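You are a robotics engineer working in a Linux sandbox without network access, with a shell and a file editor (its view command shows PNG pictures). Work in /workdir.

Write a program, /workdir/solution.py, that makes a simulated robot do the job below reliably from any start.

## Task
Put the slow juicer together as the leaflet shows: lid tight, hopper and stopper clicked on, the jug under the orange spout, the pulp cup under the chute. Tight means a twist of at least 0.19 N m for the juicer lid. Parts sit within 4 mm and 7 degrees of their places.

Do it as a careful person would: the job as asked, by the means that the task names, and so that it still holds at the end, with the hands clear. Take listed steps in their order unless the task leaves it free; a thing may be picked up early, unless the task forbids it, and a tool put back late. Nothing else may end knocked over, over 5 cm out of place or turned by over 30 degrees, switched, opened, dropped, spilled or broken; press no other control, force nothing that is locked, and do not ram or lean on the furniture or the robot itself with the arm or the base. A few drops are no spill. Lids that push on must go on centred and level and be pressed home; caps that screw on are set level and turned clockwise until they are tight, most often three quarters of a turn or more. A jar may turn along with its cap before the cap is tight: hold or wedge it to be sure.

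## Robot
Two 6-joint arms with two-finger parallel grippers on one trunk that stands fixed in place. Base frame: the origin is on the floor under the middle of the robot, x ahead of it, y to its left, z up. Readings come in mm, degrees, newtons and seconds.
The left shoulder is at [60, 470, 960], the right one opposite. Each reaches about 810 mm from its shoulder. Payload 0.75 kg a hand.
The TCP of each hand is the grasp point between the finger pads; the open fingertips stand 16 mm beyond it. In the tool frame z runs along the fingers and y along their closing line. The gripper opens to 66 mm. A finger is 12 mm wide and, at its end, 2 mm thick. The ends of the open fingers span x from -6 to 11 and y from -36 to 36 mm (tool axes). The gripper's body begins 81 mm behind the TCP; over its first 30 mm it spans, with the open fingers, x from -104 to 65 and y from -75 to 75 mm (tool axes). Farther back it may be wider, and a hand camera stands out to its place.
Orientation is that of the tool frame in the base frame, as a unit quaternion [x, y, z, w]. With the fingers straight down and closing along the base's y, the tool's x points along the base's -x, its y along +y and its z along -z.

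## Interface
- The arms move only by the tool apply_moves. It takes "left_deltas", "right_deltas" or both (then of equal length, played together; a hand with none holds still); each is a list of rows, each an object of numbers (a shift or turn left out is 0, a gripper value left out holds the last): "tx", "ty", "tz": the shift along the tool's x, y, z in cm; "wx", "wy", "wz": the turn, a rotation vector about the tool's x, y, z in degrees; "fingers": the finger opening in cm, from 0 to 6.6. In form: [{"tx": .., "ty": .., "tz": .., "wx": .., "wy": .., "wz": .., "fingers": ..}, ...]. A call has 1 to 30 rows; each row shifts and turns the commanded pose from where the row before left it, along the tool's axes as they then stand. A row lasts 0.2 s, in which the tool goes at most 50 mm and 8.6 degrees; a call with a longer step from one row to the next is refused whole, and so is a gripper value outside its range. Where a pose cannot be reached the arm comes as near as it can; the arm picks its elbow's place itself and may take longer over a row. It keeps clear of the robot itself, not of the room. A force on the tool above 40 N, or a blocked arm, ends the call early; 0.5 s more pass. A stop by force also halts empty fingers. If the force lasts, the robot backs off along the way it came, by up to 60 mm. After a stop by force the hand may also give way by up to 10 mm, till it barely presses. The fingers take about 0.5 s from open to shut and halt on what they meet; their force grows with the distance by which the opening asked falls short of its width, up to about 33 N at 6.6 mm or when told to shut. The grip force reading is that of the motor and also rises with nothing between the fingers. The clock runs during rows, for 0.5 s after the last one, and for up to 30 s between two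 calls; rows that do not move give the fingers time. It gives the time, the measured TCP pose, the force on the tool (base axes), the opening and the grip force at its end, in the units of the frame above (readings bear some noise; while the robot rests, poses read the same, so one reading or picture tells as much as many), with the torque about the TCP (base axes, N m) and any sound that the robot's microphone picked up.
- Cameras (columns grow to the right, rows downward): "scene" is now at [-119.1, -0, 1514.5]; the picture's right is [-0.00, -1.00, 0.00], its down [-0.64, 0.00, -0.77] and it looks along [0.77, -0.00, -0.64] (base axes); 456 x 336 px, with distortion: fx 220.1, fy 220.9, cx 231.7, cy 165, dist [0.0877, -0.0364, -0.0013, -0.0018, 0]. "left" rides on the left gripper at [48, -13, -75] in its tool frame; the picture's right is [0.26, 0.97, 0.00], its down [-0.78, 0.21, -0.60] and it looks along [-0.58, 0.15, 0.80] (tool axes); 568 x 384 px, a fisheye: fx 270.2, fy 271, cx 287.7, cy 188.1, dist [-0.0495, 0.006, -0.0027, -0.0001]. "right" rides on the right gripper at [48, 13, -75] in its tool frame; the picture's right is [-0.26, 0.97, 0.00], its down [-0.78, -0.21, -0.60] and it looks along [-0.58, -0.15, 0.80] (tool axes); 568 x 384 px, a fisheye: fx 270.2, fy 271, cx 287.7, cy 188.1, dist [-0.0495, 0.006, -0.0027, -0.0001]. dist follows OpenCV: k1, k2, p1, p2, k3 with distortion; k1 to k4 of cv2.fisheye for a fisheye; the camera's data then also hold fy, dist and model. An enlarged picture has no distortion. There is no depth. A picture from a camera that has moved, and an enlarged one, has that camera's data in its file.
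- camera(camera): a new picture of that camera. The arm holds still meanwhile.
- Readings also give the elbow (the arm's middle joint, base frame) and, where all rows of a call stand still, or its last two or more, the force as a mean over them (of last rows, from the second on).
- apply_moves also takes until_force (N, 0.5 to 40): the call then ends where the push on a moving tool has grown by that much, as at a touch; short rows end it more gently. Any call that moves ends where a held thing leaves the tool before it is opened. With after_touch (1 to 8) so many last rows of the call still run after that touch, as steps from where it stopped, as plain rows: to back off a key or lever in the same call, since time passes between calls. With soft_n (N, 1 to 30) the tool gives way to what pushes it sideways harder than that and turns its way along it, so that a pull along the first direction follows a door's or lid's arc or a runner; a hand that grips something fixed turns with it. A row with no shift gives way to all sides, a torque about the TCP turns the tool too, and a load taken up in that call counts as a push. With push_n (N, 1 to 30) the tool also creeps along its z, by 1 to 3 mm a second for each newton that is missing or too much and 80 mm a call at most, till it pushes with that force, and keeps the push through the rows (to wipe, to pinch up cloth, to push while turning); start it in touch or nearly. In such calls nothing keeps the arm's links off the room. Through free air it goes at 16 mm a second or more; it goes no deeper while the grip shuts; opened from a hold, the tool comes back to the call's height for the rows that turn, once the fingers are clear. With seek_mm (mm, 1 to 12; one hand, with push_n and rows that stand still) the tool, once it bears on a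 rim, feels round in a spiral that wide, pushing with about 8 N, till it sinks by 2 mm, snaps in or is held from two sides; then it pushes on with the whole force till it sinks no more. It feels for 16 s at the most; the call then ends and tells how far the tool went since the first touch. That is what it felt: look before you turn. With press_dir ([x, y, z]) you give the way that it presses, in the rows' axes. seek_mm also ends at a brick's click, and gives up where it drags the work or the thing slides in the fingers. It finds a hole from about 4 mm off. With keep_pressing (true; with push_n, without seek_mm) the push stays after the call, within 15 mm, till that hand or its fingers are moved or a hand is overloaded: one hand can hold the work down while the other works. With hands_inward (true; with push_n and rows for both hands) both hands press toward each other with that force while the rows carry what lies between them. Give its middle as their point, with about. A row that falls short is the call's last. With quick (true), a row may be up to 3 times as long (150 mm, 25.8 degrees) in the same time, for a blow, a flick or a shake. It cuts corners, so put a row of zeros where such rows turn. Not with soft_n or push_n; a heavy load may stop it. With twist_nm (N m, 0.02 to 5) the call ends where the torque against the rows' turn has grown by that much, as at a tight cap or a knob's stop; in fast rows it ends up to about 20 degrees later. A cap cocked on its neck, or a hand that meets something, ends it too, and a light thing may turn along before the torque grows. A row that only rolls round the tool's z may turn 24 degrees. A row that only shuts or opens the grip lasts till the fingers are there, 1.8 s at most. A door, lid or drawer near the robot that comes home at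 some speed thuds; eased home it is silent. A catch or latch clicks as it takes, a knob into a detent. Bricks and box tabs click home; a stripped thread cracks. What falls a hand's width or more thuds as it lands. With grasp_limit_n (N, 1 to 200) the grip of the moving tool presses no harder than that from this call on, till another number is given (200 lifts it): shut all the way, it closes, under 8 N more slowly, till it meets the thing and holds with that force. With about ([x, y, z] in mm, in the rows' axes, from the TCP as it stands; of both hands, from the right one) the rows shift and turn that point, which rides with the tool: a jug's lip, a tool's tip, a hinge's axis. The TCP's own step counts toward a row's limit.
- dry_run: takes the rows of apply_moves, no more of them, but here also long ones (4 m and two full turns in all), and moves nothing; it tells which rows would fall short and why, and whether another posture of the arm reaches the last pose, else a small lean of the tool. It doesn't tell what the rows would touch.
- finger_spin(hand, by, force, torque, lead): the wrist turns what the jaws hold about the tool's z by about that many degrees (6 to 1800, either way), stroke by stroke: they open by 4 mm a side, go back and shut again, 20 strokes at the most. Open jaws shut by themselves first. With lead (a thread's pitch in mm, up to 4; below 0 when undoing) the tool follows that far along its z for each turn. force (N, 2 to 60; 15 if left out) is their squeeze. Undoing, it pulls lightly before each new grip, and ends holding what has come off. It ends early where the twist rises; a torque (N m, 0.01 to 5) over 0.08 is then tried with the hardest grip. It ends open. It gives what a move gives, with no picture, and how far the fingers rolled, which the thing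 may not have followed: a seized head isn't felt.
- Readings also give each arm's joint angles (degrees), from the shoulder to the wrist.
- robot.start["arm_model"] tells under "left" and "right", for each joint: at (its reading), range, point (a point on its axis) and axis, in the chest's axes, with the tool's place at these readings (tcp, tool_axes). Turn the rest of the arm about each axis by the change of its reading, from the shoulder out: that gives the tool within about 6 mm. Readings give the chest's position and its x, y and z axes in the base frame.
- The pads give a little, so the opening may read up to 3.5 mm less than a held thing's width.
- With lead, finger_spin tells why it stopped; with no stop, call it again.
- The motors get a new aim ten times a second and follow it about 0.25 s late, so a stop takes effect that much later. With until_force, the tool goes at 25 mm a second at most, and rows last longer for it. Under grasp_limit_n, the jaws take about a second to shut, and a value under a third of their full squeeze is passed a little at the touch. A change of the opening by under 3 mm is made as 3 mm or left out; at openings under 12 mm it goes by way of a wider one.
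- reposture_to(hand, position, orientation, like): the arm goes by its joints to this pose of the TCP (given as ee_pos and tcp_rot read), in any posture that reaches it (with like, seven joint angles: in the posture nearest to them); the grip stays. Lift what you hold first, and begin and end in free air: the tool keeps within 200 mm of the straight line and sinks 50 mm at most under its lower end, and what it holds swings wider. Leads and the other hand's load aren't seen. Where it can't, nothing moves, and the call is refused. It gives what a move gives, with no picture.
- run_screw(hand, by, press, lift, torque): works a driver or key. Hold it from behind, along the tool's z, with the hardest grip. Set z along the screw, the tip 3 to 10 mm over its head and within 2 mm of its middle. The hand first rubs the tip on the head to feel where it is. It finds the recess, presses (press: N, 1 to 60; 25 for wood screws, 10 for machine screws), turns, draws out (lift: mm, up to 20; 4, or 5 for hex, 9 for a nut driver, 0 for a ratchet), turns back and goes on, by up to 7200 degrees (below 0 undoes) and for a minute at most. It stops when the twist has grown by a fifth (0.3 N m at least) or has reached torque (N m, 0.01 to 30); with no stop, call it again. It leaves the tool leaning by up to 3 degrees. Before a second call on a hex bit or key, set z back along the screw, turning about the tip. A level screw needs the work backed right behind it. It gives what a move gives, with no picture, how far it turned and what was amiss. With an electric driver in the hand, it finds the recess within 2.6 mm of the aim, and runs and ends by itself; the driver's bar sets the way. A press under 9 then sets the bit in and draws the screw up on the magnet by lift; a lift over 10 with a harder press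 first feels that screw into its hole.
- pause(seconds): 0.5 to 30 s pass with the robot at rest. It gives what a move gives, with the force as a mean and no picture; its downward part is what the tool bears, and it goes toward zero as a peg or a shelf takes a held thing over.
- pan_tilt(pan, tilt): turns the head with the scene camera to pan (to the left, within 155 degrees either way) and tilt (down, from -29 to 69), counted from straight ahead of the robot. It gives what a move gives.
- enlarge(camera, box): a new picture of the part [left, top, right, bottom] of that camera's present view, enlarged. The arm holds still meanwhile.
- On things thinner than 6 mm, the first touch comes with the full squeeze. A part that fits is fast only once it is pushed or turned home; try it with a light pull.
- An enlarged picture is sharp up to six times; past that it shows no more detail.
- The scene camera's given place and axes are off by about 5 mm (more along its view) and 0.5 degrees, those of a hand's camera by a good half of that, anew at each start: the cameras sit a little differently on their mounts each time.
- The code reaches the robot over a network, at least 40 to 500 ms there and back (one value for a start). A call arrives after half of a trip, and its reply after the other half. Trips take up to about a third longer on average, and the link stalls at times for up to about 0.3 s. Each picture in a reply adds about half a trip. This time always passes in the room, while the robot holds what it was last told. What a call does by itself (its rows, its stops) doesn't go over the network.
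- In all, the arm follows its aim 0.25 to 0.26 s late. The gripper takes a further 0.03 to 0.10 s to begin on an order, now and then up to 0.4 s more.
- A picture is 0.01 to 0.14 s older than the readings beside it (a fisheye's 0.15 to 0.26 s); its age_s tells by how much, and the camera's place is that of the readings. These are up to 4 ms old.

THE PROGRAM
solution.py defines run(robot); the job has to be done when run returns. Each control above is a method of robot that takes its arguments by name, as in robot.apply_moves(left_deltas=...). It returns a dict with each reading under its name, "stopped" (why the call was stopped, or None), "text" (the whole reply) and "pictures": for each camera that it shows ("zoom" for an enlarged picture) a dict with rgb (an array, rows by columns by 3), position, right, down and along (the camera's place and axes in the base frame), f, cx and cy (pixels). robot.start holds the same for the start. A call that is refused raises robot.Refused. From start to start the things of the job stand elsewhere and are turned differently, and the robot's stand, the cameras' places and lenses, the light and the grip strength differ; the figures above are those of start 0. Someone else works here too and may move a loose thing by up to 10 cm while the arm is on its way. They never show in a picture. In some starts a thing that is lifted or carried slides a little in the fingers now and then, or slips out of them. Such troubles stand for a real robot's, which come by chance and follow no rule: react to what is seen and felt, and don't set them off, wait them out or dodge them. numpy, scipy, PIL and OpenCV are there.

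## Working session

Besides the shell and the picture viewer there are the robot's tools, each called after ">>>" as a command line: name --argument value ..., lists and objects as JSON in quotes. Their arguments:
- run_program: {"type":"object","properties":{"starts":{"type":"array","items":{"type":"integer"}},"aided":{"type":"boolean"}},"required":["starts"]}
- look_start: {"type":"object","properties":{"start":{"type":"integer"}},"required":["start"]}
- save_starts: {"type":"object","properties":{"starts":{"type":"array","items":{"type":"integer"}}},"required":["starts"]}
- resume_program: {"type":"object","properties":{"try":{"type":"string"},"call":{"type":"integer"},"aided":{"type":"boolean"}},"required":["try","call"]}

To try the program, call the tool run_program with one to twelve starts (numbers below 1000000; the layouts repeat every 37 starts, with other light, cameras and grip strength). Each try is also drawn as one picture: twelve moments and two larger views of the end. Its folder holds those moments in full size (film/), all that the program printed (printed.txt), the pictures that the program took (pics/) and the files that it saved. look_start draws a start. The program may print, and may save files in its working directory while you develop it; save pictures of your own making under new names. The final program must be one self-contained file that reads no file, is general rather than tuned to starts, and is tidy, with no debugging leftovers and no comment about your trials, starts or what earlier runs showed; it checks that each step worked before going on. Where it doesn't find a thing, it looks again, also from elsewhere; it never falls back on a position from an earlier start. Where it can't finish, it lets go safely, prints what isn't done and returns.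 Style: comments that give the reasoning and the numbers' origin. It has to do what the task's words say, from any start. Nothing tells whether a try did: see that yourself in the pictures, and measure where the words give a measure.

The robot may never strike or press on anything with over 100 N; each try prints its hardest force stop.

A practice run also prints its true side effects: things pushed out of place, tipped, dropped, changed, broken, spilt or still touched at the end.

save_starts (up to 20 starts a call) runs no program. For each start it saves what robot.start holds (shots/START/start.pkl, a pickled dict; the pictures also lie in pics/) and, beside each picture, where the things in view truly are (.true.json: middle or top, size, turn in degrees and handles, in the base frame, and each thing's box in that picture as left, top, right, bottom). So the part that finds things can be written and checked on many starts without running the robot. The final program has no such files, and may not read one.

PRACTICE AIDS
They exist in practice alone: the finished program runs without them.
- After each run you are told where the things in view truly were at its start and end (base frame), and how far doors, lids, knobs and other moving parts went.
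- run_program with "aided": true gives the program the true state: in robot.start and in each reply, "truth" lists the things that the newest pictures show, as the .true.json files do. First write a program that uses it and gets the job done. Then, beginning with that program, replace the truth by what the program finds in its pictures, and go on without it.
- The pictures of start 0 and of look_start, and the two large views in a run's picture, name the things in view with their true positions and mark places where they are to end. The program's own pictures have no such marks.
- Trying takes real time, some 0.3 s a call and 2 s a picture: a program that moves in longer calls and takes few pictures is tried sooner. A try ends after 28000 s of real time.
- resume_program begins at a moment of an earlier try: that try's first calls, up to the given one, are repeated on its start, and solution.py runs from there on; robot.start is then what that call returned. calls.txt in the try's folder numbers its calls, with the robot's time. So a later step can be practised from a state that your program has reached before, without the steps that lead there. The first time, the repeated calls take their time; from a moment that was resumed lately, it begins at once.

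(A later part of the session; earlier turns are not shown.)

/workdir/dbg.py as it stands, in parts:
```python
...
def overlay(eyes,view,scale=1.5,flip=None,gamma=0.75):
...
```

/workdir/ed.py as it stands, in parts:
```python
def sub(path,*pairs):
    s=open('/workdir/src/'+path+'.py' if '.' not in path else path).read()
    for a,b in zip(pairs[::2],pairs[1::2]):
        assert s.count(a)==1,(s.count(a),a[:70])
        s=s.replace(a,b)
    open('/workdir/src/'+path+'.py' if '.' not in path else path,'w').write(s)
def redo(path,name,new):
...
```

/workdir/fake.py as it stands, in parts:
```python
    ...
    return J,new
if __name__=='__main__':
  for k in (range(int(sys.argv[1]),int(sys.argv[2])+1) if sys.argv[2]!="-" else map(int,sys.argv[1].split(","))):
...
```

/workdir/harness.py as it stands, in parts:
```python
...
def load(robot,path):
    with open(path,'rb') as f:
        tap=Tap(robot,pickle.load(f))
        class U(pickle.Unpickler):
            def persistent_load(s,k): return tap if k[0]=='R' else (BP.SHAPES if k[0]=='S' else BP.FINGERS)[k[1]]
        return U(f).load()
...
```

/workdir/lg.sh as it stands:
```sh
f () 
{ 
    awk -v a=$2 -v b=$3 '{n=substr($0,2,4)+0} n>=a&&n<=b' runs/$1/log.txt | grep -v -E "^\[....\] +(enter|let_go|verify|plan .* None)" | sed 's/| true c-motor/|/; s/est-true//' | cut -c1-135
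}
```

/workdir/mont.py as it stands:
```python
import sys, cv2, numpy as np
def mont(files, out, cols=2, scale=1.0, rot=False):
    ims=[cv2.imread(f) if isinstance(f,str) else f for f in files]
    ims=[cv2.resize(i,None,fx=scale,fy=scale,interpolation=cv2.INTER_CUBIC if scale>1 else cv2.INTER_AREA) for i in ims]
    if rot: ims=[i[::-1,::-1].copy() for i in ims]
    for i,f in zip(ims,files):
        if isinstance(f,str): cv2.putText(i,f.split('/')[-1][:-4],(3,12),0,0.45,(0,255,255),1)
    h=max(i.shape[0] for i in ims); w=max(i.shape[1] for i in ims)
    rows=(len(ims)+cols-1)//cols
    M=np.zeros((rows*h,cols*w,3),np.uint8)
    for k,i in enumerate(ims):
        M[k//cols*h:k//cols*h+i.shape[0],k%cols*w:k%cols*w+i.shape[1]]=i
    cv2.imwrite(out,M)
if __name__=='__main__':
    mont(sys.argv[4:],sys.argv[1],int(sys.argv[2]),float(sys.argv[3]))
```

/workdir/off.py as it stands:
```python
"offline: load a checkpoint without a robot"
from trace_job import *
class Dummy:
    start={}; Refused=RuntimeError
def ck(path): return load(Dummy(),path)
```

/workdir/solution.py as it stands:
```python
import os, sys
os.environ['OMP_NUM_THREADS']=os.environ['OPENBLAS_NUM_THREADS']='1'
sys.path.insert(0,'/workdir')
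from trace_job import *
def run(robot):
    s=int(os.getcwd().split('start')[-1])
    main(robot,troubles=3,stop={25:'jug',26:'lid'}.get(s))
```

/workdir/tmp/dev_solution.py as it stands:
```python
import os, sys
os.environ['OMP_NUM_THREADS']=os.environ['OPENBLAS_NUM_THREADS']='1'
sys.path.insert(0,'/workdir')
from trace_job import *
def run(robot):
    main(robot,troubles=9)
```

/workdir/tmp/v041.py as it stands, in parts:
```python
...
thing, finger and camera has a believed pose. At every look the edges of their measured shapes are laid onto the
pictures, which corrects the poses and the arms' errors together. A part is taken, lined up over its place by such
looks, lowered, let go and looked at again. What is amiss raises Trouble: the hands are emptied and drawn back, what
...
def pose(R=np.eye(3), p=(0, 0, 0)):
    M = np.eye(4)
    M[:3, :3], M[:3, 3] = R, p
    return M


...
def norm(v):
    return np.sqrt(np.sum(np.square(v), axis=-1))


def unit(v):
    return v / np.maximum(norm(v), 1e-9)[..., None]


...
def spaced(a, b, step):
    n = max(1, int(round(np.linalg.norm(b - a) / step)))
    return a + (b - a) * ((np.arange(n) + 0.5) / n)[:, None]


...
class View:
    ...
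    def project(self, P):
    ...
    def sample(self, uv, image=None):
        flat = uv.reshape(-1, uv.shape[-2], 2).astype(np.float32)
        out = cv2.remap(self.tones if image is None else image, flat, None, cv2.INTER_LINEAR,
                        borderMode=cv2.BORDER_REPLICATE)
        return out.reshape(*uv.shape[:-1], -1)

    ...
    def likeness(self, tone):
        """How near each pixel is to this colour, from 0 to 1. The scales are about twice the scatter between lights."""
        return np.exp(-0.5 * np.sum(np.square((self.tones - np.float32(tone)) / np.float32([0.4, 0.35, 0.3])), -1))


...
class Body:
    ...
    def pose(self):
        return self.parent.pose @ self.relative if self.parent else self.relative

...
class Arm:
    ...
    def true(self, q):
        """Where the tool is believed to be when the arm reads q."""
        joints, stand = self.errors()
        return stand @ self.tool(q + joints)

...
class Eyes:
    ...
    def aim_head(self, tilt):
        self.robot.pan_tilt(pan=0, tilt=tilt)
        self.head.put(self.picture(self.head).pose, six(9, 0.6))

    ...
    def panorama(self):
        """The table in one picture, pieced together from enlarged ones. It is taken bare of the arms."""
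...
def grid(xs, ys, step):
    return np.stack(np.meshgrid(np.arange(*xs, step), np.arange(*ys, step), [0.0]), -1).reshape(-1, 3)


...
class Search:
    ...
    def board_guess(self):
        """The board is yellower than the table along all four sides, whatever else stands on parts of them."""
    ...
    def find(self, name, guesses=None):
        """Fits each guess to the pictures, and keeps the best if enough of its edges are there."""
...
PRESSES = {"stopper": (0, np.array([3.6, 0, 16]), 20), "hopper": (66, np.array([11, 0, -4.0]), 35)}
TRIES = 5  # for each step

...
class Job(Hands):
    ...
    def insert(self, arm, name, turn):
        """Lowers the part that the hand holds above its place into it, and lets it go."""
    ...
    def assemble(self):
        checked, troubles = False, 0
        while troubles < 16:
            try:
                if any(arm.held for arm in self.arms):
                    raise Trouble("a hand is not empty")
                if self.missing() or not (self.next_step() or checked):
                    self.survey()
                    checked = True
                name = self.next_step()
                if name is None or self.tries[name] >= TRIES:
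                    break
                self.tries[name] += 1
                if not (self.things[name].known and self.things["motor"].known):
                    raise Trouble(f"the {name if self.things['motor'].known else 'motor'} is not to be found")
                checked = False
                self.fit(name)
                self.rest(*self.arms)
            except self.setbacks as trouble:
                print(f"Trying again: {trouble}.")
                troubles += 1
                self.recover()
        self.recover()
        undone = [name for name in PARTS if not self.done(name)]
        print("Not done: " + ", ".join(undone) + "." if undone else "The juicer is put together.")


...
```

```bash
cd /workdir && ls runs/043_start25/*.pkl | head -8; cat dbg.py | head -70; ls runs/028_start0 runs/029_start10 | head -30; cat tmp/find.py; . ./lg.sh; f 043_start26 330 385;  f 043_start26 507 585
```

```text
runs/043_start25/ck_0028_cup.pkl
runs/043_start25/ck_0149_jug.pkl
runs/043_start25/look0016.pkl
runs/043_start25/look0020.pkl
runs/043_start25/look0024.pkl
runs/043_start25/look0028.pkl
runs/043_start25/look0032.pkl
runs/043_start25/look0035.pkl
from src.d_eyes import *
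import pickle,time
from mont import mont
np.set_printoptions(precision=2,suppress=True,linewidth=200)
def truepose(t):
    n=t['name'].split()[-1]
    M=pose(rot([0,0,t['yaw']+90]),t['centre'])
    M=M@pose(p=(*dict(jug=(16,0),bowl=(0,6)).get(n,(0,0)),0)); M[2,3]=t['foot_top_z'][0]
    return M
def truths(T): return {t['name'].split()[-1]:t for t in T or [] if 'foot_top_z' in t}
def overlay(eyes,view,scale=1.5,flip=None,gamma=0.75):
    rgb=(255*(view.lens['rgb']/255.)**gamma).astype(np.uint8)
    im=cv2.resize(np.ascontiguousarray(rgb[:,:,::-1]),None,fx=scale,fy=scale,interpolation=cv2.INTER_CUBIC)
    for v,b,X,N in eyes.sights([view]):
        M=b.pose; X=apply(M,X); hit=edge_pull(view,X,N@M[:3,:3].T,X[0],2.5)[2]
        for (u,w),h in zip((view.project(X)+0.5)*scale-0.5,hit):
            cv2.circle(im,(int(round(u*16)),int(round(w*16))),15,(0,255,0) if h>0.3 else (0,0,255),-1,cv2.LINE_AA,4)
    return im[::-1,::-1].copy() if (view.camera.name!='scene' if flip is None else flip) else im
runs/028_start0:
above.jpg
calls.txt
film
film.png
pano.jpg
pics
printed.txt
runs.txt
sends.txt
solution.py

runs/029_start10:
above.jpg
calls.txt
film
film.png
pano.jpg
pics
printed.txt
runs.txt
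sends.txt
solution.py
import sys; sys.path.insert(0,'/workdir')
from exp import *
import src.d_find as DF, glob
DF.DEBUG=os.environ.get('D')=='1'
def report(J,T):
    out=[]
    for n,b in J.things.items():
        if n not in T or n=='board': continue
        if not b.known: out.append(n+' MISSING'); continue
        M=b.pose; t=T[n]; e=apply(M,b.shape.middle*[0,0,1]+{'jug':(-16,0,0),'bowl':(0,-6,0)}.get(n,(0,0,0)))-t['centre']
        if n=='motor': e0=e
        dy=wrap(yaw(M)-t['yaw']-90,PARTS[n].period) if n in PARTS and PARTS[n].period else 0
        if n=='motor' or norm(e-e0)>4 or abs(lean(M)-t['tilt'])>1.5 or abs(dy)>4 or b.support<0.55: out.append(f"{n} {(e-(n!='motor')*e0).round(1)} lean {lean(M):.0f}/{t['tilt']} dyaw {dy:.0f} sup {b.support:.2f}")
    return ' | '.join(out)
ORDER=['lid','cup','sieve','strainer','pusher','hopper','auger','cage','bowl','jug','stopper']
for s in sys.argv[1:]:
    d=glob.glob(f'runs/02[89]_start{s}')[0]
    J,above=fetch(d+'/look0020.pkl'); T=J.robot.truth; t0=time.time()
    pano=fetch(d+'/look0016.pkl')[1][0]; pano.camera=J.eyes.head; pano.lens['bare']=True
    S=Search(J.eyes,[pano]); S.find('board'); S.find('motor')
    for n in ORDER[:-1]: S.find(n)
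    t1=time.time()
    print(s,f'{t1-t0:.0f}s',report(J,T),flush=True)
    J.eyes.register(above); views=[pano]+above
    S=Search(J.eyes,views); redo=[n for n in ORDER if not J.things[n].known or J.things[n].support<0.5]
    for n in redo: S.find(n)
    print('   ',f'{time.time()-t1:.0f}s',redo,report(J,T),flush=True)
    if os.environ.get('V'): mont([overlay(J.eyes,views[0],1.0),np.hstack([overlay(J.eyes,v,1.0) for v in views[1:]])],'tmp/m.jpg',1)
[ 331]    look stopper off [1.3 0.1 1.7] lean 0.3 yaw -15 sup 0.98/0.67 | [  -3. -103.] foot 900.0 tilt 3
[ 336]     look stopper off [ 0.8 -0.6 -0.3] lean 0.7 yaw -15 sup 0.98/0.75 | [  -4. -104.] foot 899.0 tilt 2
[ 336] click right stopper 
[ 341]    look stopper off [-0.2 -0.4  0.4] lean 0.1 yaw -15 sup 0.95/0.73 | [  -4. -104.] foot 899.0 tilt 2
[ 345]     look stopper off [-0.1 -0.4  0.4] lean 0.1 yaw -15 sup 0.93/0.73 | [  -4. -104.] foot 899.0 tilt 2
[ 351]     look stopper off [-0.1 -0.4  0.3] lean 0.2 yaw -15 sup 0.93/0.74 | [  -4. -104.] foot 899.0 tilt 2
[ 359]     look stopper off [-0.  -0.4  0.3] lean 0.2 yaw -15 sup 0.93/0.74 | [  -4. -104.] foot 899.0 tilt 2
[ 372]     MOVED stopper [ 0.  1. -1.] tilt 9 2
[ 372]     >> apply_moves stopped in row 12 (right hand): the force on the tool passed its limit at 4 ['heard: snap']
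[ 376]     look stopper off [ 0.2 -0.7 -1.6] lean 0.8 yaw -15 sup 0.93/0.67 | [  -4. -105.] foot 894.0 tilt 0
[ 381]   look stopper off [-0.1 -0.5 -0.9] lean 0.1 yaw -15 sup 0.95/0.80 | [  -5. -105.] foot 892.0 tilt 0
[ 385] == FIT cage t 631.5 cpu 113 05:28:19
[ 385]   plan cage left cost 0.3 turn 0 pad [26. 46. 58.] lean 30
[ 385] pick left cage [23. 47. 68.] 
[ 507] == FIT auger t 817.0 cpu 140 05:31:00
[ 507]   plan auger left cost 2.0 turn 330 pad [ 0.  0. 68.] lean 50
[ 507] pick left auger [-6.  0. 76.] 
[ 511]     look auger auger:  [ 3.2  3.1 -0.3] lean 16.4/17 yaw 1.6/130 foot 752.7/740.0 sup 0.58
[ 511]     refind auger True
[ 514]     look auger auger:  [ 3.1  3.  -0.1] lean 16.3/17 yaw 1.6/130 foot 753.0/740.0 sup 0.57
[ 514]     refind auger True
[ 518]    held gap 15.9 grip 33.0 F [ 3.2  0.5 -0.3] q [-11.4  58.9  55.3  12.8  33.  -18.8]
[ 521]    look auger auger:  [ 3.6  3.5 -0.5] lean 17.1/18 yaw 2.3/131 foot 787.7/774.0 sup 0.64
[ 523] insert left auger 330 
[ 526]    look auger off [-3.1 -0.  91.2] lean 3.4 yaw -30 sup 0.58/0.86 | [-3.  1.] foot 983.0 tilt 1
[ 530]     look auger off [-0.5  2.3 73.9] lean 0.0 yaw -29 sup 0.62/0.86 | [-3.  4.] foot 964.0 tilt 3
[ 538]     look auger off [-0.4 -0.2 76.9] lean 0.6 yaw -30 sup 0.63/0.86 | [-3.  2.] foot 967.0 tilt 3
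[ 545]     look auger off [-0.9 -0.5 78. ] lean 0.7 yaw -30 sup 0.63/0.86 | [-3.  1.] foot 968.0 tilt 3
[ 561]    lowered to 20.9 of 0.0 F [ 0.7 -2.9 11.6]
[ 563]    lowered to 20.8 of 0.0 F [-0.4 -1.6  7. ]
[ 572]    lowered to 0.1 of 0.0 F [ 3.8 -5.3  6.1]
[ 576]    look auger off [ 1.  -1.6 -0.1] lean 2.1 yaw -20 sup 0.81/0.85 | [-1.  0.] foot 891.0 tilt 1
[ 581]     look auger off [ 1.7 -1.1 -0. ] lean 1.9 yaw -20 sup 0.75/0.85 | [0. 0.] foot 892.0 tilt 0
[ 584] == FIT lid t 935.3 cpu 156 05:32:48
[ 584] END t 935.3 cpu 156 05:32:48
```

```bash
cd /workdir && cat runs/042_start25/pics/006_zoom.json; echo; cat runs/042_start25/pics/005_scene.json; echo; ls runs | tail -60 | tr '\n' ' '; cat > tmp/pano.py <<'E'
"rebuild the first panorama of a run from its pictures"
import sys,glob,json; sys.path.insert(0,'/workdir')
from off import *
MOT={20:(421,-80),21:(371,20),22:(371,70),23:(371,20),24:(371,20),25:(421,70),26:(421,-30),27:(371,-30)}
for s in range(20):
    for f in glob.glob(f'/workdir/shots/{s}/pics/*scene.true.json'):
        T=json.load(open(f)); T=T['things'] if isinstance(T,dict) else T
        for t in T:
            if 'board' in t['name']: MOT[s]=(t['centre'][0]-85,t['centre'][1])
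def pic(f):
    d=json.load(open(f[:-4]+'.json')); d={k:(np.array(v) if isinstance(v,list) else v) for k,v in d.items()}
    d['rgb']=cv2.imread(f)[:,:,::-1].copy(); return d
class Rob:
    Refused=RuntimeError
    def __init__(s,run):
        s.start=pickle.load(open('/workdir/shots/0/start.pkl','rb'))
        F=sorted(glob.glob(f'/workdir/runs/{run}/pics/*.png'))
        k=[i for i,f in enumerate(F) if f.endswith('zoom.png')][0]
        s.scene=F[k-1]; s.z=F[k:k+8]; assert s.scene.endswith('scene.png') and all(f.endswith('zoom.png') for f in s.z)
    def pan_tilt(s,**k): s.i=0
    def camera(s,camera): return {'pictures':{camera:pic(s.scene)}}
    def enlarge(s,**k): s.i+=1; return {'pictures':{'zoom':pic(s.z[s.i-1])}}
def begin(run):
    J=G.Job(Rob(run)); J.eyes.aim_head(55); return J,J.eyes.panorama()
RUNS=sorted(r.split('/')[-1] for r in glob.glob('/workdir/runs/0[34]*_start*') if int(r.split('/')[-1][:3])>=36)
def motor(run): return np.array(MOT[int(run.split('start')[1])%37],float)
if __name__=='__main__':
    for run in sys.argv[1:] or RUNS:
        try: J,w=begin(run)
        except Exception as e: print(run,'skip',e); continue
        S=Search(J.eyes,[w]); g=S.board_guess()[:2,3]; ok=S.find('board'); b=J.things['board']; t=motor(run)+(85,0)
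        print(run,'guess',(g-t).round(),'fit',ok and (b.pose[:2,3]-t).round(1),'sup',round(b.support,2),flush=True)
        if sys.argv[1:]: cv2.imwrite('tmp/m.jpg',overlay(J.eyes,w,1.0))
E
./py tmp/pano.py; ./py tmp/pano.py 042_start25
```

```text
{"position": [-132.9, 0.0, 1492.6], "right": [-0.0002, -1.0, 0.0], "down": [-0.8197, 0.0001, -0.5727], "along": [0.5727, -0.0001, -0.8197], "f": 906.0, "cx": -331.9, "cy": 174.4, "age_s": 0.017}
{"position": [-132.9, 0.0, 1492.6], "right": [-0.0002, -1.0, 0.0], "down": [-0.8197, 0.0001, -0.5728], "along": [0.5728, -0.0001, -0.8197], "f": 222.4, "cx": 231.7, "cy": 165.0, "fy": 223.2, "dist": [0.0877, -0.0364, -0.0013, -0.0018, 0], "model": "radial", "age_s": 0.04}
030_start1 031_start1 032_start1 033_start0 033_start2 033_start3 033_start4 033_start5 033_start7 034_start4 035_start13 035_start4 035_start5 036_start0 036_start19 036_start2 036_start4 036_start5 036_start7 037_start0 038_start11 038_start19 038_start3 038_start37 038_start8 038_start9 039_start1 039_start10 039_start12 039_start13 039_start14 039_start15 039_start19 039_start6 040_start1 040_start16 040_start17 040_start18 040_start2 040_start4 040_start5 040_start7 041_start39 041_start43 041_start45 041_start47 041_start49 041_start50 041_start54 041_start56 042_start20 042_start21 042_start22 042_start23 042_start24 042_start25 042_start26 042_start27 043_start25 043_start26 036_start0 guess [-10.   2.] fit [-2.8  2.9] sup 0.73
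036_start19 guess [0. 6.] fit [-0.3  4.3] sup 0.66
036_start2 guess [ 4. -4.] fit [ 3.  -2.3] sup 0.63
036_start4 guess [ 8. 26.] fit [ 7.  22.8] sup 0.48
036_start5 guess [0. 6.] fit [-0.1  4.6] sup 0.7
036_start7 guess [-2.  6.] fit [-1.6  5. ] sup 0.55
037_start0 skip list index out of range
038_start11 guess [-6.  4.] fit [-2.7  3.8] sup 0.54
038_start19 guess [0. 6.] fit [-0.2  4.3] sup 0.68
038_start3 guess [4. 0.] fit [ 2.7 -0.5] sup 0.59
038_start37 guess [ 2. 10.] fit [1.9 8.2] sup 0.73
038_start8 guess [-6.  0.] fit [-1.1 -1.5] sup 0.68
038_start9 guess [-4. -4.] fit [-5.2 -3. ] sup 0.67
039_start1 guess [-14.   4.] fit [-10.6   2.2] sup 0.56
039_start10 guess [-8.  6.] fit [-4.4  5.8] sup 0.59
039_start12 guess [-8. -4.] fit [-1.4 -4. ] sup 0.66
039_start13 guess [-2.  6.] fit [-0.3  5.3] sup 0.68
039_start14 guess [ 2. -2.] fit [ 3.7 -2.1] sup 0.66
039_start15 guess [ 4. 14.] fit [ 5.1 12.3] sup 0.61
039_start19 guess [0. 6.] fit [-0.3  4.1] sup 0.68
042_start25 guess [-110.   -2.] fit [-121.7   -3.8] sup 0.34Traceback (most recent call last):
  File "/workdir/tmp/pano.py", line 31, in <module>
    S=Search(J.eyes,[w]); g=S.board_guess()[:2,3]; ok=S.find('board'); b=J.things['board']; t=motor(run)+(85,0)
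                                                                                              ~~~~~^^^^^
  File "/workdir/tmp/pano.py", line 26, in motor
    def motor(run): return np.array(MOT[int(run.split('start')[1])%37],float)
                                    ~~~^^^^^^^^^^^^^^^^^^^^^^^^^^^^^^^
KeyError: 6
```

View /workdir/tmp/m.jpg

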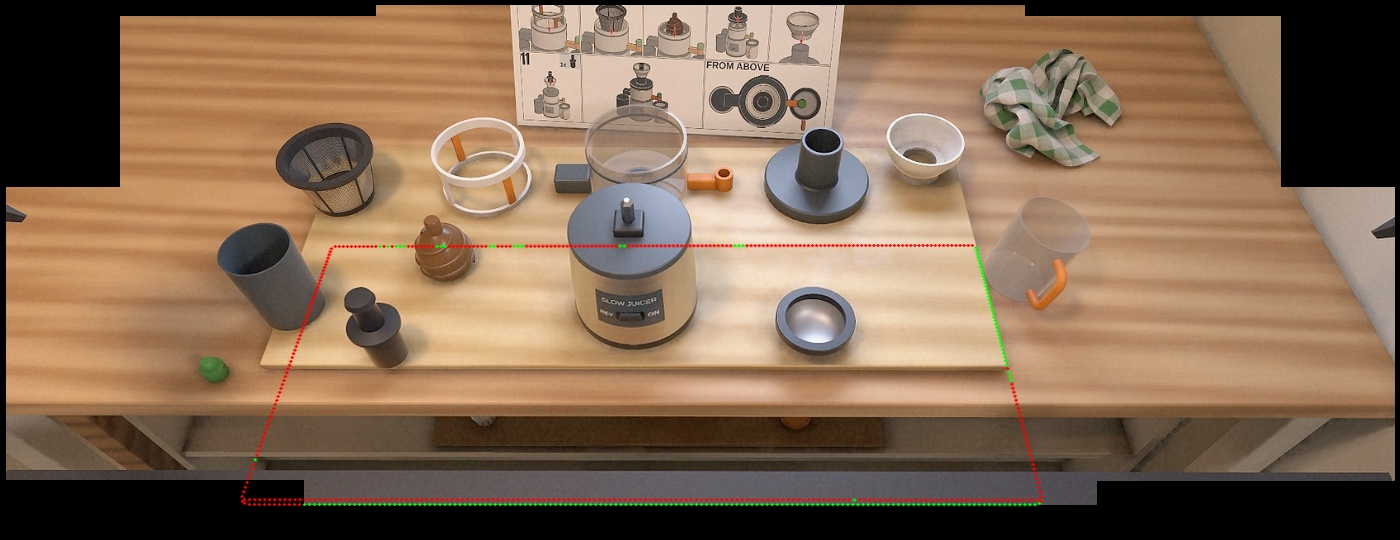

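```bash
cd /workdir && cat ed.py && sed -i 's/^MOT={20/MOT={6:(371,120),20/' tmp/pano.py && cat > tmp/pano2.py <<'E'
import sys; sys.path.insert(0,'/workdir'); sys.path.insert(0,'/workdir/tmp')
from pano import *
print(sorted(MOT))
def parts(S):
    view, places = S.views[0], grid((300, 750), (-300, 300), 4) + (TABLE + 12) * UP
    corners = S.board.shape.box[1] * np.array([(-1, -1, 0), (1, -1, 0), (1, 1, 0), (-1, 1, 0)])
    step,col=[],[]
    for a, b in zip(corners, np.roll(corners, -1, 0)):
        X, outward = places[:, None] + spaced(a, b, norm(b - a) / 24), np.cross(unit(b - a), UP)
        inner, outer = (view.sample(view.project(X + mm * outward)) for mm in (-8, 8))
        step.append(np.median(inner-outer,1)); col.append(np.median(inner,1))
    return places,np.array(step),np.array(col)
D={}
for run in RUNS:
    try: J,w=begin(run); t=motor(run)+(85,0)
    except Exception as e: print(run,'skip',repr(e)); continue
    P,step,col=parts(Search(J.eyes,[w])); D[run]=(P,np.float32(step),np.float32(col),t)
pickle.dump(D,open('tmp/board.pkl','wb'))
E
./py tmp/pano2.py
```

```text
def sub(path,*pairs):
    s=open('/workdir/src/'+path+'.py' if '.' not in path else path).read()
    for a,b in zip(pairs[::2],pairs[1::2]):
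        assert s.count(a)==1,(s.count(a),a[:70])
        s=s.replace(a,b)
    open('/workdir/src/'+path+'.py' if '.' not in path else path,'w').write(s)
def redo(path,name,new):
    "replace the def of this name (method or function)"
    import re
    p='/workdir/src/'+path+'.py'; s=open(p).read()
    m=re.search(r'^( *)def '+name+r'\(',s,re.M); ind=m.group(1)
    e=re.compile(r'^(?: {0,%d})\S'%len(ind),re.M).search(s,s.index('\n',m.start())+1)
    end=e.start() if e else len(s); tail=s[m.start():end]; blank=tail[len(tail.rstrip('\n')):]
    s=s[:m.start()]+(new.strip('\n')+blank if new.strip() else '')+s[end:]
    open(p,'w').write(s)
[0, 1, 2, 3, 4, 5, 6, 7, 8, 9, 10, 11, 12, 13, 14, 15, 16, 18, 19, 20, 21, 22, 23, 24, 25, 26, 27]
037_start0 skip IndexError('list index out of range')
040_start17 skip KeyError(17)
041_start54 skip KeyError(17)
```

```bash
cd /workdir && sed -i 's/^MOT={6:(371,120),/MOT={17:(421,-30),/' tmp/pano.py && cat > tmp/pano3.py <<'E'
import pickle,numpy as np
np.set_printoptions(precision=2,suppress=True,linewidth=200)
D=pickle.load(open('tmp/board.pkl','rb'))
n=np.linalg.norm
def margins(f):
    out=[]
    for run,(P,step,col,t) in D.items():
        s=f(step,col); d=np.abs(P[:,:2]-t).max(1)
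        out.append((s[d<30].max()-s[d>45].max(),run))
    out.sort(); return [(round(float(a),2),b) for a,b in out[:5]], np.median([a for a,b in out]).round(2)
old=lambda step,col:np.tanh(step[...,2]/0.06).sum(0)
print('old',margins(old))
for w in ((0.3,0.3,0.1),(0.4,0.2,0.1),(0.2,0.2,0.06),(0.5,0.5,0.2),(0.15,0.15,0.15)):
    f=lambda step,col:old(step,col)-n(col.std(0)/w,axis=-1)
    print(w,margins(f))
for run,(P,step,col,t) in list(D.items())[::6]:
    d=np.abs(P[:,:2]-t).max(1); k=np.where(d<30,old(step,col),-9).argmax()
    print(run,step[:,k].round(2).tolist(),col[:,k].std(0),col[:,k].mean(0))
E
python3 tmp/pano3.py
```

```text
old ([(-0.29, '043_start25'), (-0.1, '042_start25'), (0.5, '039_start12'), (0.63, '040_start5'), (0.63, '039_start1')], np.float32(0.96))
(0.3, 0.3, 0.1) ([(-0.1, '043_start25'), (-0.1, '042_start25'), (0.19, '036_start5'), (0.25, '040_start5'), (0.41, '040_start1')], np.float64(1.25))
(0.4, 0.2, 0.1) ([(0.08, '043_start25'), (0.1, '042_start25'), (0.36, '036_start5'), (0.39, '040_start5'), (0.52, '040_start1')], np.float64(1.29))
(0.2, 0.2, 0.06) ([(-0.09, '042_start25'), (-0.07, '043_start25'), (0.12, '036_start5'), (0.17, '040_start5'), (0.22, '039_start1')], np.float64(1.2))
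(0.5, 0.5, 0.2) ([(-0.12, '043_start25'), (-0.09, '042_start25'), (0.32, '040_start5'), (0.34, '036_start5'), (0.53, '040_start1')], np.float64(1.2))
(0.15, 0.15, 0.15) ([(-0.37, '036_start5'), (-0.34, '040_start5'), (0.05, '043_start25'), (0.07, '042_start25'), (0.21, '040_start1')], np.float64(1.18))
036_start0 [[0.03999999910593033, 0.03999999910593033, 0.07000000029802322], [0.11999999731779099, 0.07999999821186066, 0.09000000357627869], [0.20000000298023224, 0.07999999821186066, 0.11999999731779099], [0.28999999165534973, 0.1599999964237213, 0.12999999523162842]] [0.08 0.13 0.05] [ 5.04 -0.86  0.12]
038_start11 [[0.14000000059604645, 0.03999999910593033, 0.10999999940395355], [0.1599999964237213, 0.14000000059604645, 0.07999999821186066], [0.15000000596046448, 0.029999999329447746, 0.10000000149011612], [0.5799999833106995, 0.2800000011920929, 0.14000000059604645]] [0.13 0.12 0.04] [ 5.18 -0.66  0.16]
039_start1 [[0.029999999329447746, 0.0, 0.07999999821186066], [0.12999999523162842, 0.09000000357627869, 0.09000000357627869], [-0.10000000149011612, -0.019999999552965164, 0.019999999552965164], [0.4099999964237213, 0.33000001311302185, 0.15000000596046448]] [0.29 0.09 0.07] [ 5.07 -0.41  0.13]
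039_start19 [[0.1899999976158142, 0.07999999821186066, 0.10999999940395355], [0.12999999523162842, 0.07999999821186066, 0.09000000357627869], [0.28999999165534973, 0.009999999776482582, 0.14000000059604645], [0.5600000023841858, 0.23999999463558197, 0.12999999523162842]] [0.11 0.17 0.04] [ 5.23 -0.7   0.17]
040_start4 [[0.15000000596046448, 0.03999999910593033, 0.07000000029802322], [0.20000000298023224, 0.14000000059604645, 0.07999999821186066], [0.20999999344348907, 0.09000000357627869, 0.11999999731779099], [0.5799999833106995, 0.3199999928474426, 0.10000000149011612]] [0.11 0.15 0.07] [ 5.17 -0.68  0.11]
041_start47 [[0.07000000029802322, 0.019999999552965164, 0.07999999821186066], [0.1599999964237213, -0.0, 0.10000000149011612], [0.029999999329447746, -0.009999999776482582, 0.05999999865889549], [0.38999998569488525, 0.10000000149011612, 0.14000000059604645]] [0.18 0.1  0.05] [ 4.85 -0.96  0.1 ]
042_start22 [[0.07000000029802322, 0.03999999910593033, 0.05999999865889549], [0.11999999731779099, 0.07000000029802322, 0.09000000357627869], [0.019999999552965164, -0.009999999776482582, 0.07999999821186066], [0.25999999046325684, 0.18000000715255737, 0.12999999523162842]] [0.2  0.14 0.03] [ 4.99 -0.72  0.11]
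043_start25 [[0.30000001192092896, 0.019999999552965164, 0.11999999731779099], [0.07999999821186066, 0.05999999865889549, 0.029999999329447746], [0.05000000074505806, 0.03999999910593033, -0.009999999776482582], [0.6299999952316284, 0.33000001311302185, 0.029999999329447746]] [0.23 0.12 0.03] [ 5.05 -0.66  0.07]
```

```bash
cd /workdir && cat > tmp/pano4.py <<'E'
import sys; sys.path.insert(0,'/workdir'); sys.path.insert(0,'/workdir/tmp')
from pano import *
D={}
xs,ys=np.arange(100,950,4),np.arange(-760,760,4)
P=np.stack(np.meshgrid(xs,ys,[TABLE+12.],indexing='ij'),-1)[:,:,0]
for run in RUNS:
    try: J,w=begin(run); t=motor(run)+(85,0)
    except Exception as e: print(run,'skip',repr(e)); continue
    D[run]=(w.sample(w.project(P)),t)
pickle.dump(D,open('tmp/board2.pkl','wb'))
ims=[]
for run in ['042_start25','036_start5','039_start12','039_start1','036_start4','041_start47','042_start22','041_start49']:
    T=D[run][0]; ims.append(np.uint8(np.clip((T[::-1,::-1,2]+0.2)*500,0,255)))
cv2.imwrite('tmp/m.jpg',np.vstack([np.hstack(ims[:4]),np.hstack(ims[4:])]))
E
./py tmp/pano4.py
```

```text
037_start0 skip IndexError('list index out of range')
039_start6 skip KeyError(6)
041_start43 skip KeyError(6)
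```

View /workdir/tmp/m.jpg

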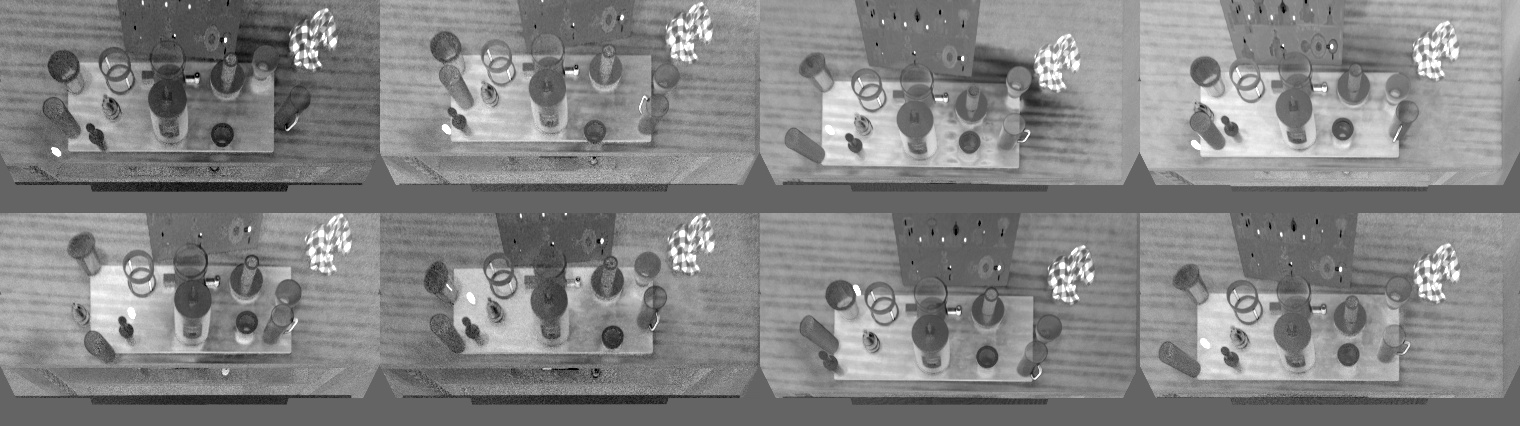

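```bash
cd /workdir && cat > tmp/pano5.py <<'E'
import pickle,numpy as np,cv2
np.set_printoptions(precision=2,suppress=True,linewidth=200)
D=pickle.load(open('tmp/board2.pkl','rb'))
xs,ys=np.arange(100,950,4),np.arange(-760,760,4)
ix=np.nonzero((xs>=300)&(xs<750))[0]; iy=np.nonzero((ys>=-300)&(ys<300))[0]
def score(T,sc,sat,step=6,wood=True):
    med=np.median(T[50:160,90:290].reshape(-1,3),0)
    W=np.exp(-0.5*np.sum(((T-med)/sc)**2,-1)); G=T[...,2]
    tot=0
    pts=[(s*42,j,s,0) for s in(-1,1) for j in range(-97,98,step)]+[(i,s*100,0,s) for s in(-1,1) for i in range(-40,41,step)]
    for i,j,a,b in pts:
        I=np.ix_(ix+i-2*a,iy+j-2*b); O=np.ix_(ix+i+2*a,iy+j+2*b)
        tot=tot+np.minimum(W[I],W[O])*np.tanh((G[I]-G[O])/sat)
    return tot/len(pts)
for sc,sat,step in (((0.6,0.5,0.3),0.06,6),((0.6,0.5,0.3),0.06,3),((0.4,0.35,0.3),0.06,3),((0.4,0.35,0.3),0.1,3),((0.8,0.5,0.3),0.06,3),((9,9,9),0.06,3)):
    out=[]
    for run,(T,t) in D.items():
        s=score(T,sc,sat,step); d=np.maximum(np.abs(xs[ix]-t[0])[:,None],np.abs(ys[iy]-t[1])[None])
        out.append((round(float(s[d>45].max()/s[d<30].max()),2),run))
    out.sort(reverse=True); print(sc,sat,step,out[:4],np.median([a for a,b in out]))
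E
python3 tmp/pano5.py
```

```text
(0.6, 0.5, 0.3) 0.06 6 [(0.89, '042_start23'), (0.86, '041_start47'), (0.85, '040_start7'), (0.85, '036_start7')] 0.745
(0.6, 0.5, 0.3) 0.06 3 [(0.84, '042_start24'), (0.84, '040_start7'), (0.84, '039_start10'), (0.84, '039_start1')] 0.745
(0.4, 0.35, 0.3) 0.06 3 [(0.87, '040_start7'), (0.87, '036_start7'), (0.86, '042_start24'), (0.84, '040_start1')] 0.74
(0.4, 0.35, 0.3) 0.1 3 [(0.86, '042_start24'), (0.85, '039_start1'), (0.84, '040_start1'), (0.83, '040_start2')] 0.74
(0.8, 0.5, 0.3) 0.06 3 [(0.84, '042_start24'), (0.84, '042_start23'), (0.84, '040_start7'), (0.84, '040_start2')] 0.745
(9, 9, 9) 0.06 3 [(1.02, '042_start25'), (1.0, '043_start25'), (0.9, '042_start23'), (0.9, '040_start17')] 0.79
```

```bash
cd /workdir && cat > tmp/pano5.py <<'E'
import pickle,numpy as np,cv2
np.set_printoptions(precision=2,suppress=True,linewidth=200)
D=pickle.load(open('tmp/board2.pkl','rb'))
xs,ys=np.arange(100,950,4),np.arange(-760,760,4)
ix=np.nonzero((xs>=300)&(xs<750))[0]; iy=np.nonzero((ys>=-300)&(ys<300))[0]
def sides(T,sc,sat):
    med=np.median(T[50:160,90:290].reshape(-1,3),0)
    W=np.exp(-0.5*np.sum(((T-med)/sc)**2,-1)); G=T[...,2]; out=[]
    for pts in [[(s*42,j,s,0) for j in range(-97,98,5)] for s in(-1,1)]+[[(i,s*100,0,s) for i in range(-40,41,2)] for s in(-1,1)]:
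        tot=0
        for i,j,a,b in pts:
            I=np.ix_(ix+i-2*a,iy+j-2*b); O=np.ix_(ix+i+2*a,iy+j+2*b)
            tot=tot+np.minimum(W[I],W[O])*np.tanh((G[I]-G[O])/sat)
        out.append(tot/len(pts))
    return np.array(out)
for sc,sat in (((0.6,0.5,0.3),0.06),((0.4,0.35,0.3),0.06),((0.4,0.35,0.3),0.1)):
    S={run:sides(T,sc,sat) for run,(T,t) in D.items()}
    for nm,f in (('sum',lambda s:s.sum(0)),('prod',lambda s:np.maximum(s[0]+s[1],0)*np.maximum(s[2]+s[3],0))):
        out=[]
        for run,(T,t) in D.items():
            s=f(S[run]); d=np.maximum(np.abs(xs[ix]-t[0])[:,None],np.abs(ys[iy]-t[1])[None])
            out.append((round(float(s[d>45].max()/s[d<30].max()),2),run))
        out.sort(reverse=True); print(sc,sat,nm,out[:4],np.median([a for a,b in out]))
E
python3 tmp/pano5.py
```

```text
(0.6, 0.5, 0.3) 0.06 sum [(0.74, '042_start24'), (0.74, '039_start10'), (0.74, '036_start7'), (0.73, '040_start7')] 0.64
(0.6, 0.5, 0.3) 0.06 prod [(0.53, '036_start7'), (0.51, '040_start7'), (0.45, '039_start1'), (0.44, '042_start26')] 0.32
(0.4, 0.35, 0.3) 0.06 sum [(0.77, '036_start7'), (0.76, '042_start24'), (0.76, '040_start7'), (0.75, '042_start27')] 0.62
(0.4, 0.35, 0.3) 0.06 prod [(0.58, '036_start7'), (0.57, '040_start7'), (0.45, '042_start27'), (0.44, '039_start10')] 0.265
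(0.4, 0.35, 0.3) 0.1 sum [(0.77, '042_start24'), (0.73, '040_start7'), (0.73, '036_start7'), (0.72, '040_start1')] 0.625
(0.4, 0.35, 0.3) 0.1 prod [(0.52, '040_start7'), (0.52, '036_start7'), (0.4, '043_start26'), (0.4, '042_start26')] 0.245
```

```bash
cd /workdir && cat > tmp/e.py <<'E'
from ed import *
redo('d_find','board_guess','''
    def board_guess(self):
        """The board is yellower than the table. That counts only where wood shows on both sides of its outline."""
        view, places, sides = self.views[0], grid((300, 750), (-300, 300), 4) + (TABLE + 12) * UP, []
        wood = view.likeness(np.median(view.sample(view.project(places)[None])[0], 0))
        image = np.dstack([wood, view.tones[..., 2]])
        corners = self.board.shape.box[1] * np.array([(-1, -1, 0), (1, -1, 0), (1, 1, 0), (-1, 1, 0)])
        for a, b in zip(corners, np.roll(corners, -1, 0)):
            X, outward = places[:, None] + spaced(a, b, norm(b - a) / 40), np.cross(unit(b - a), UP)
            inner, outer = (view.sample(view.project(X + mm * outward), image).T for mm in (-8, 8))
            sides.append(np.mean(np.minimum(inner[0], outer[0]) * np.tanh((inner[1] - outer[1]) / 0.08), 0))
        both_ways = np.maximum(sides[0] + sides[2], 0) * np.maximum(sides[1] + sides[3], 0)
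        return pose(p=places[both_ways.argmax()] - 12 * UP)
''')
E
PYTHONPATH=. python3 tmp/e.py; sed -i 's/^MOT={17/MOT={6:(371,120),17/' tmp/pano.py; ./py tmp/pano.py | awk '{printf "%s; ", $0} NR%3==0{print ""}'
```

```text
036_start0 guess [-10.   2.] fit [-2.8  2.9] sup 0.73; 036_start19 guess [0. 6.] fit [-0.3  4.3] sup 0.66; 036_start2 guess [ 0. -4.] fit [ 0.5 -2.5] sup 0.63; 
036_start4 guess [ 8. 26.] fit [ 7.  22.8] sup 0.48; 036_start5 guess [0. 2.] fit [-0.1  1.9] sup 0.7; 036_start7 guess [2. 2.] fit [2.1 2.4] sup 0.59; 
037_start0 skip list index out of range; 038_start11 guess [-10.   4.] fit [-5.1  3.8] sup 0.54; 038_start19 guess [0. 6.] fit [-0.2  4.3] sup 0.68; 
038_start3 guess [0. 4.] fit [0.2 2.2] sup 0.59; 038_start37 guess [ 2. 10.] fit [1.9 8.2] sup 0.73; 038_start8 guess [-6.  0.] fit [-1.1 -1.5] sup 0.68; 
038_start9 guess [-4.  0.] fit [-5.2 -0.3] sup 0.67; 039_start1 guess [-14.   0.] fit [-10.5  -0.6] sup 0.56; 039_start10 guess [-8. 10.] fit [-4.4  8.5] sup 0.6; 
039_start12 guess [-4. -4.] fit [ 1.1 -4. ] sup 0.67; 039_start13 guess [-2.  6.] fit [-0.3  5.3] sup 0.68; 039_start14 guess [ 2. -2.] fit [ 3.7 -2.1] sup 0.66; 
039_start15 guess [ 0. 10.] fit [2.6 9.6] sup 0.61; 039_start19 guess [0. 6.] fit [-0.3  4.1] sup 0.68; 039_start6 guess [ 4. -4.] fit [ 4.  -3.9] sup 0.61; 
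040_start1 guess [-14.   0.] fit [-10.5  -0.5] sup 0.62; 040_start16 guess [-10.   2.] fit [-6.9  2.6] sup 0.62; 040_start17 guess [10.  6.] fit [8.8 6.3] sup 0.6; 
040_start18 guess [ 8. -4.] fit [ 7.7 -2. ] sup 0.54; 040_start2 guess [ 0. -4.] fit [ 0.6 -2.6] sup 0.62; 040_start4 guess [ 8. 26.] fit [ 6.1 22.6] sup 0.5; 
040_start5 guess [0. 6.] fit [-0.2  4.6] sup 0.71; 040_start7 guess [-6.  2.] fit [-4.1  2.6] sup 0.55; 041_start39 guess [-12.   8.] fit [-8.   6.3] sup 0.55; 
041_start43 guess [-4.  0.] fit [-2.9 -0.2] sup 0.6; 041_start45 guess [10.  0.] fit [ 6.6 -1.9] sup 0.67; 041_start47 guess [ 0. -6.] fit [ 2.6 -3.5] sup 0.67; 
041_start49 guess [-4.  8.] fit [-4.6  5.1] sup 0.6; 041_start50 guess [ 2. -2.] fit [ 2.1 -3.6] sup 0.56; 041_start54 guess [-2.  2.] fit [-1.5  2.6] sup 0.6; 
041_start56 guess [-8. -2.] fit [-6.4 -2.9] sup 0.62; 042_start20 guess [-18.  -8.] fit [-14.3  -5.3] sup 0.63; 042_start21 guess [4. 0.] fit [ 2.5 -1.2] sup 0.75; 
042_start22 guess [-8. -6.] fit [-5.  -5.4] sup 0.61; 042_start23 guess [ 4. -4.] fit [-0.3 -4.1] sup 0.59; 042_start24 guess [-4. 16.] fit [-1.1 13.7] sup 0.63; 
042_start25 guess [ 26. -10.] fit [14.7 -7.1] sup 0.51; 042_start26 guess [ 2. -6.] fit [ 0.3 -2.9] sup 0.58; 042_start27 guess [ 0. -6.] fit [-0.3 -5.9] sup 0.67; 
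043_start25 guess [ 26. -14.] fit [14.6 -9.7] sup 0.54; 043_start26 guess [ 2. -6.] fit [ 0.3 -2.9] sup 0.58; 
```

```bash
cd /workdir && ./py tmp/pano.py 042_start25
```

```text
042_start25 guess [ 26. -10.] fit [14.7 -7.1] sup 0.51
```

View /workdir/tmp/m.jpg

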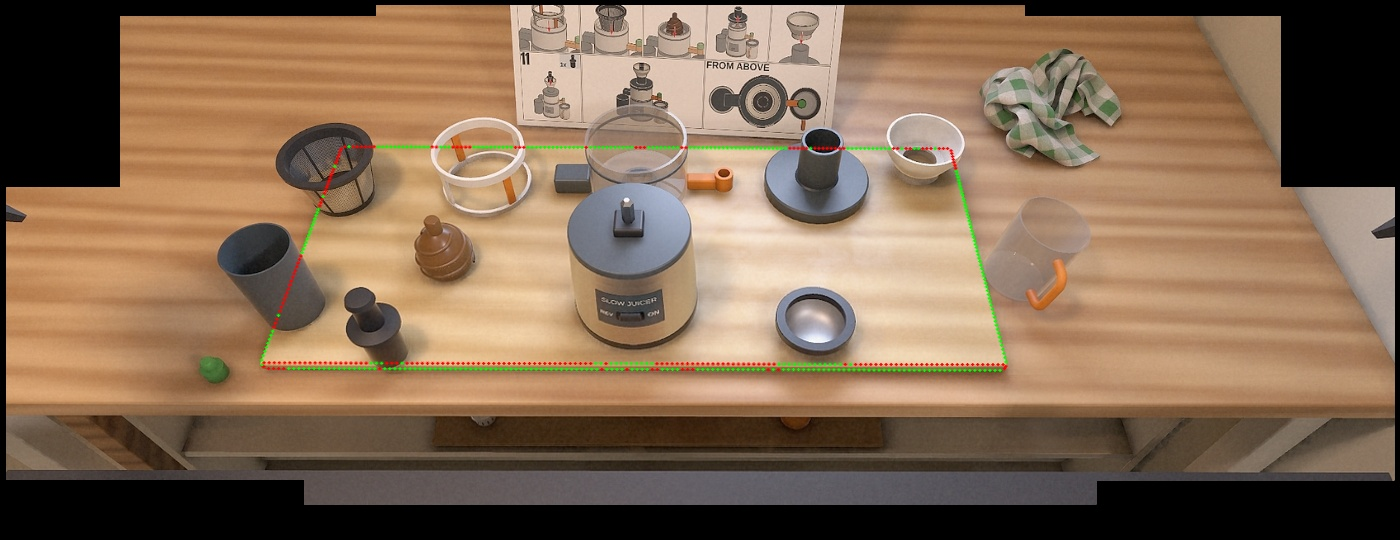

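```bash
cd /workdir && cat > tmp/e.py <<'E'
from ed import *
sub('g_job','TRIES = 5  # for each step','TRIES = 7  # for each step','troubles < 16','troubles < 24')
E
PYTHONPATH=. python3 tmp/e.py; cp tmp/dev_solution.py solution.py
```

```text
(no output)
```

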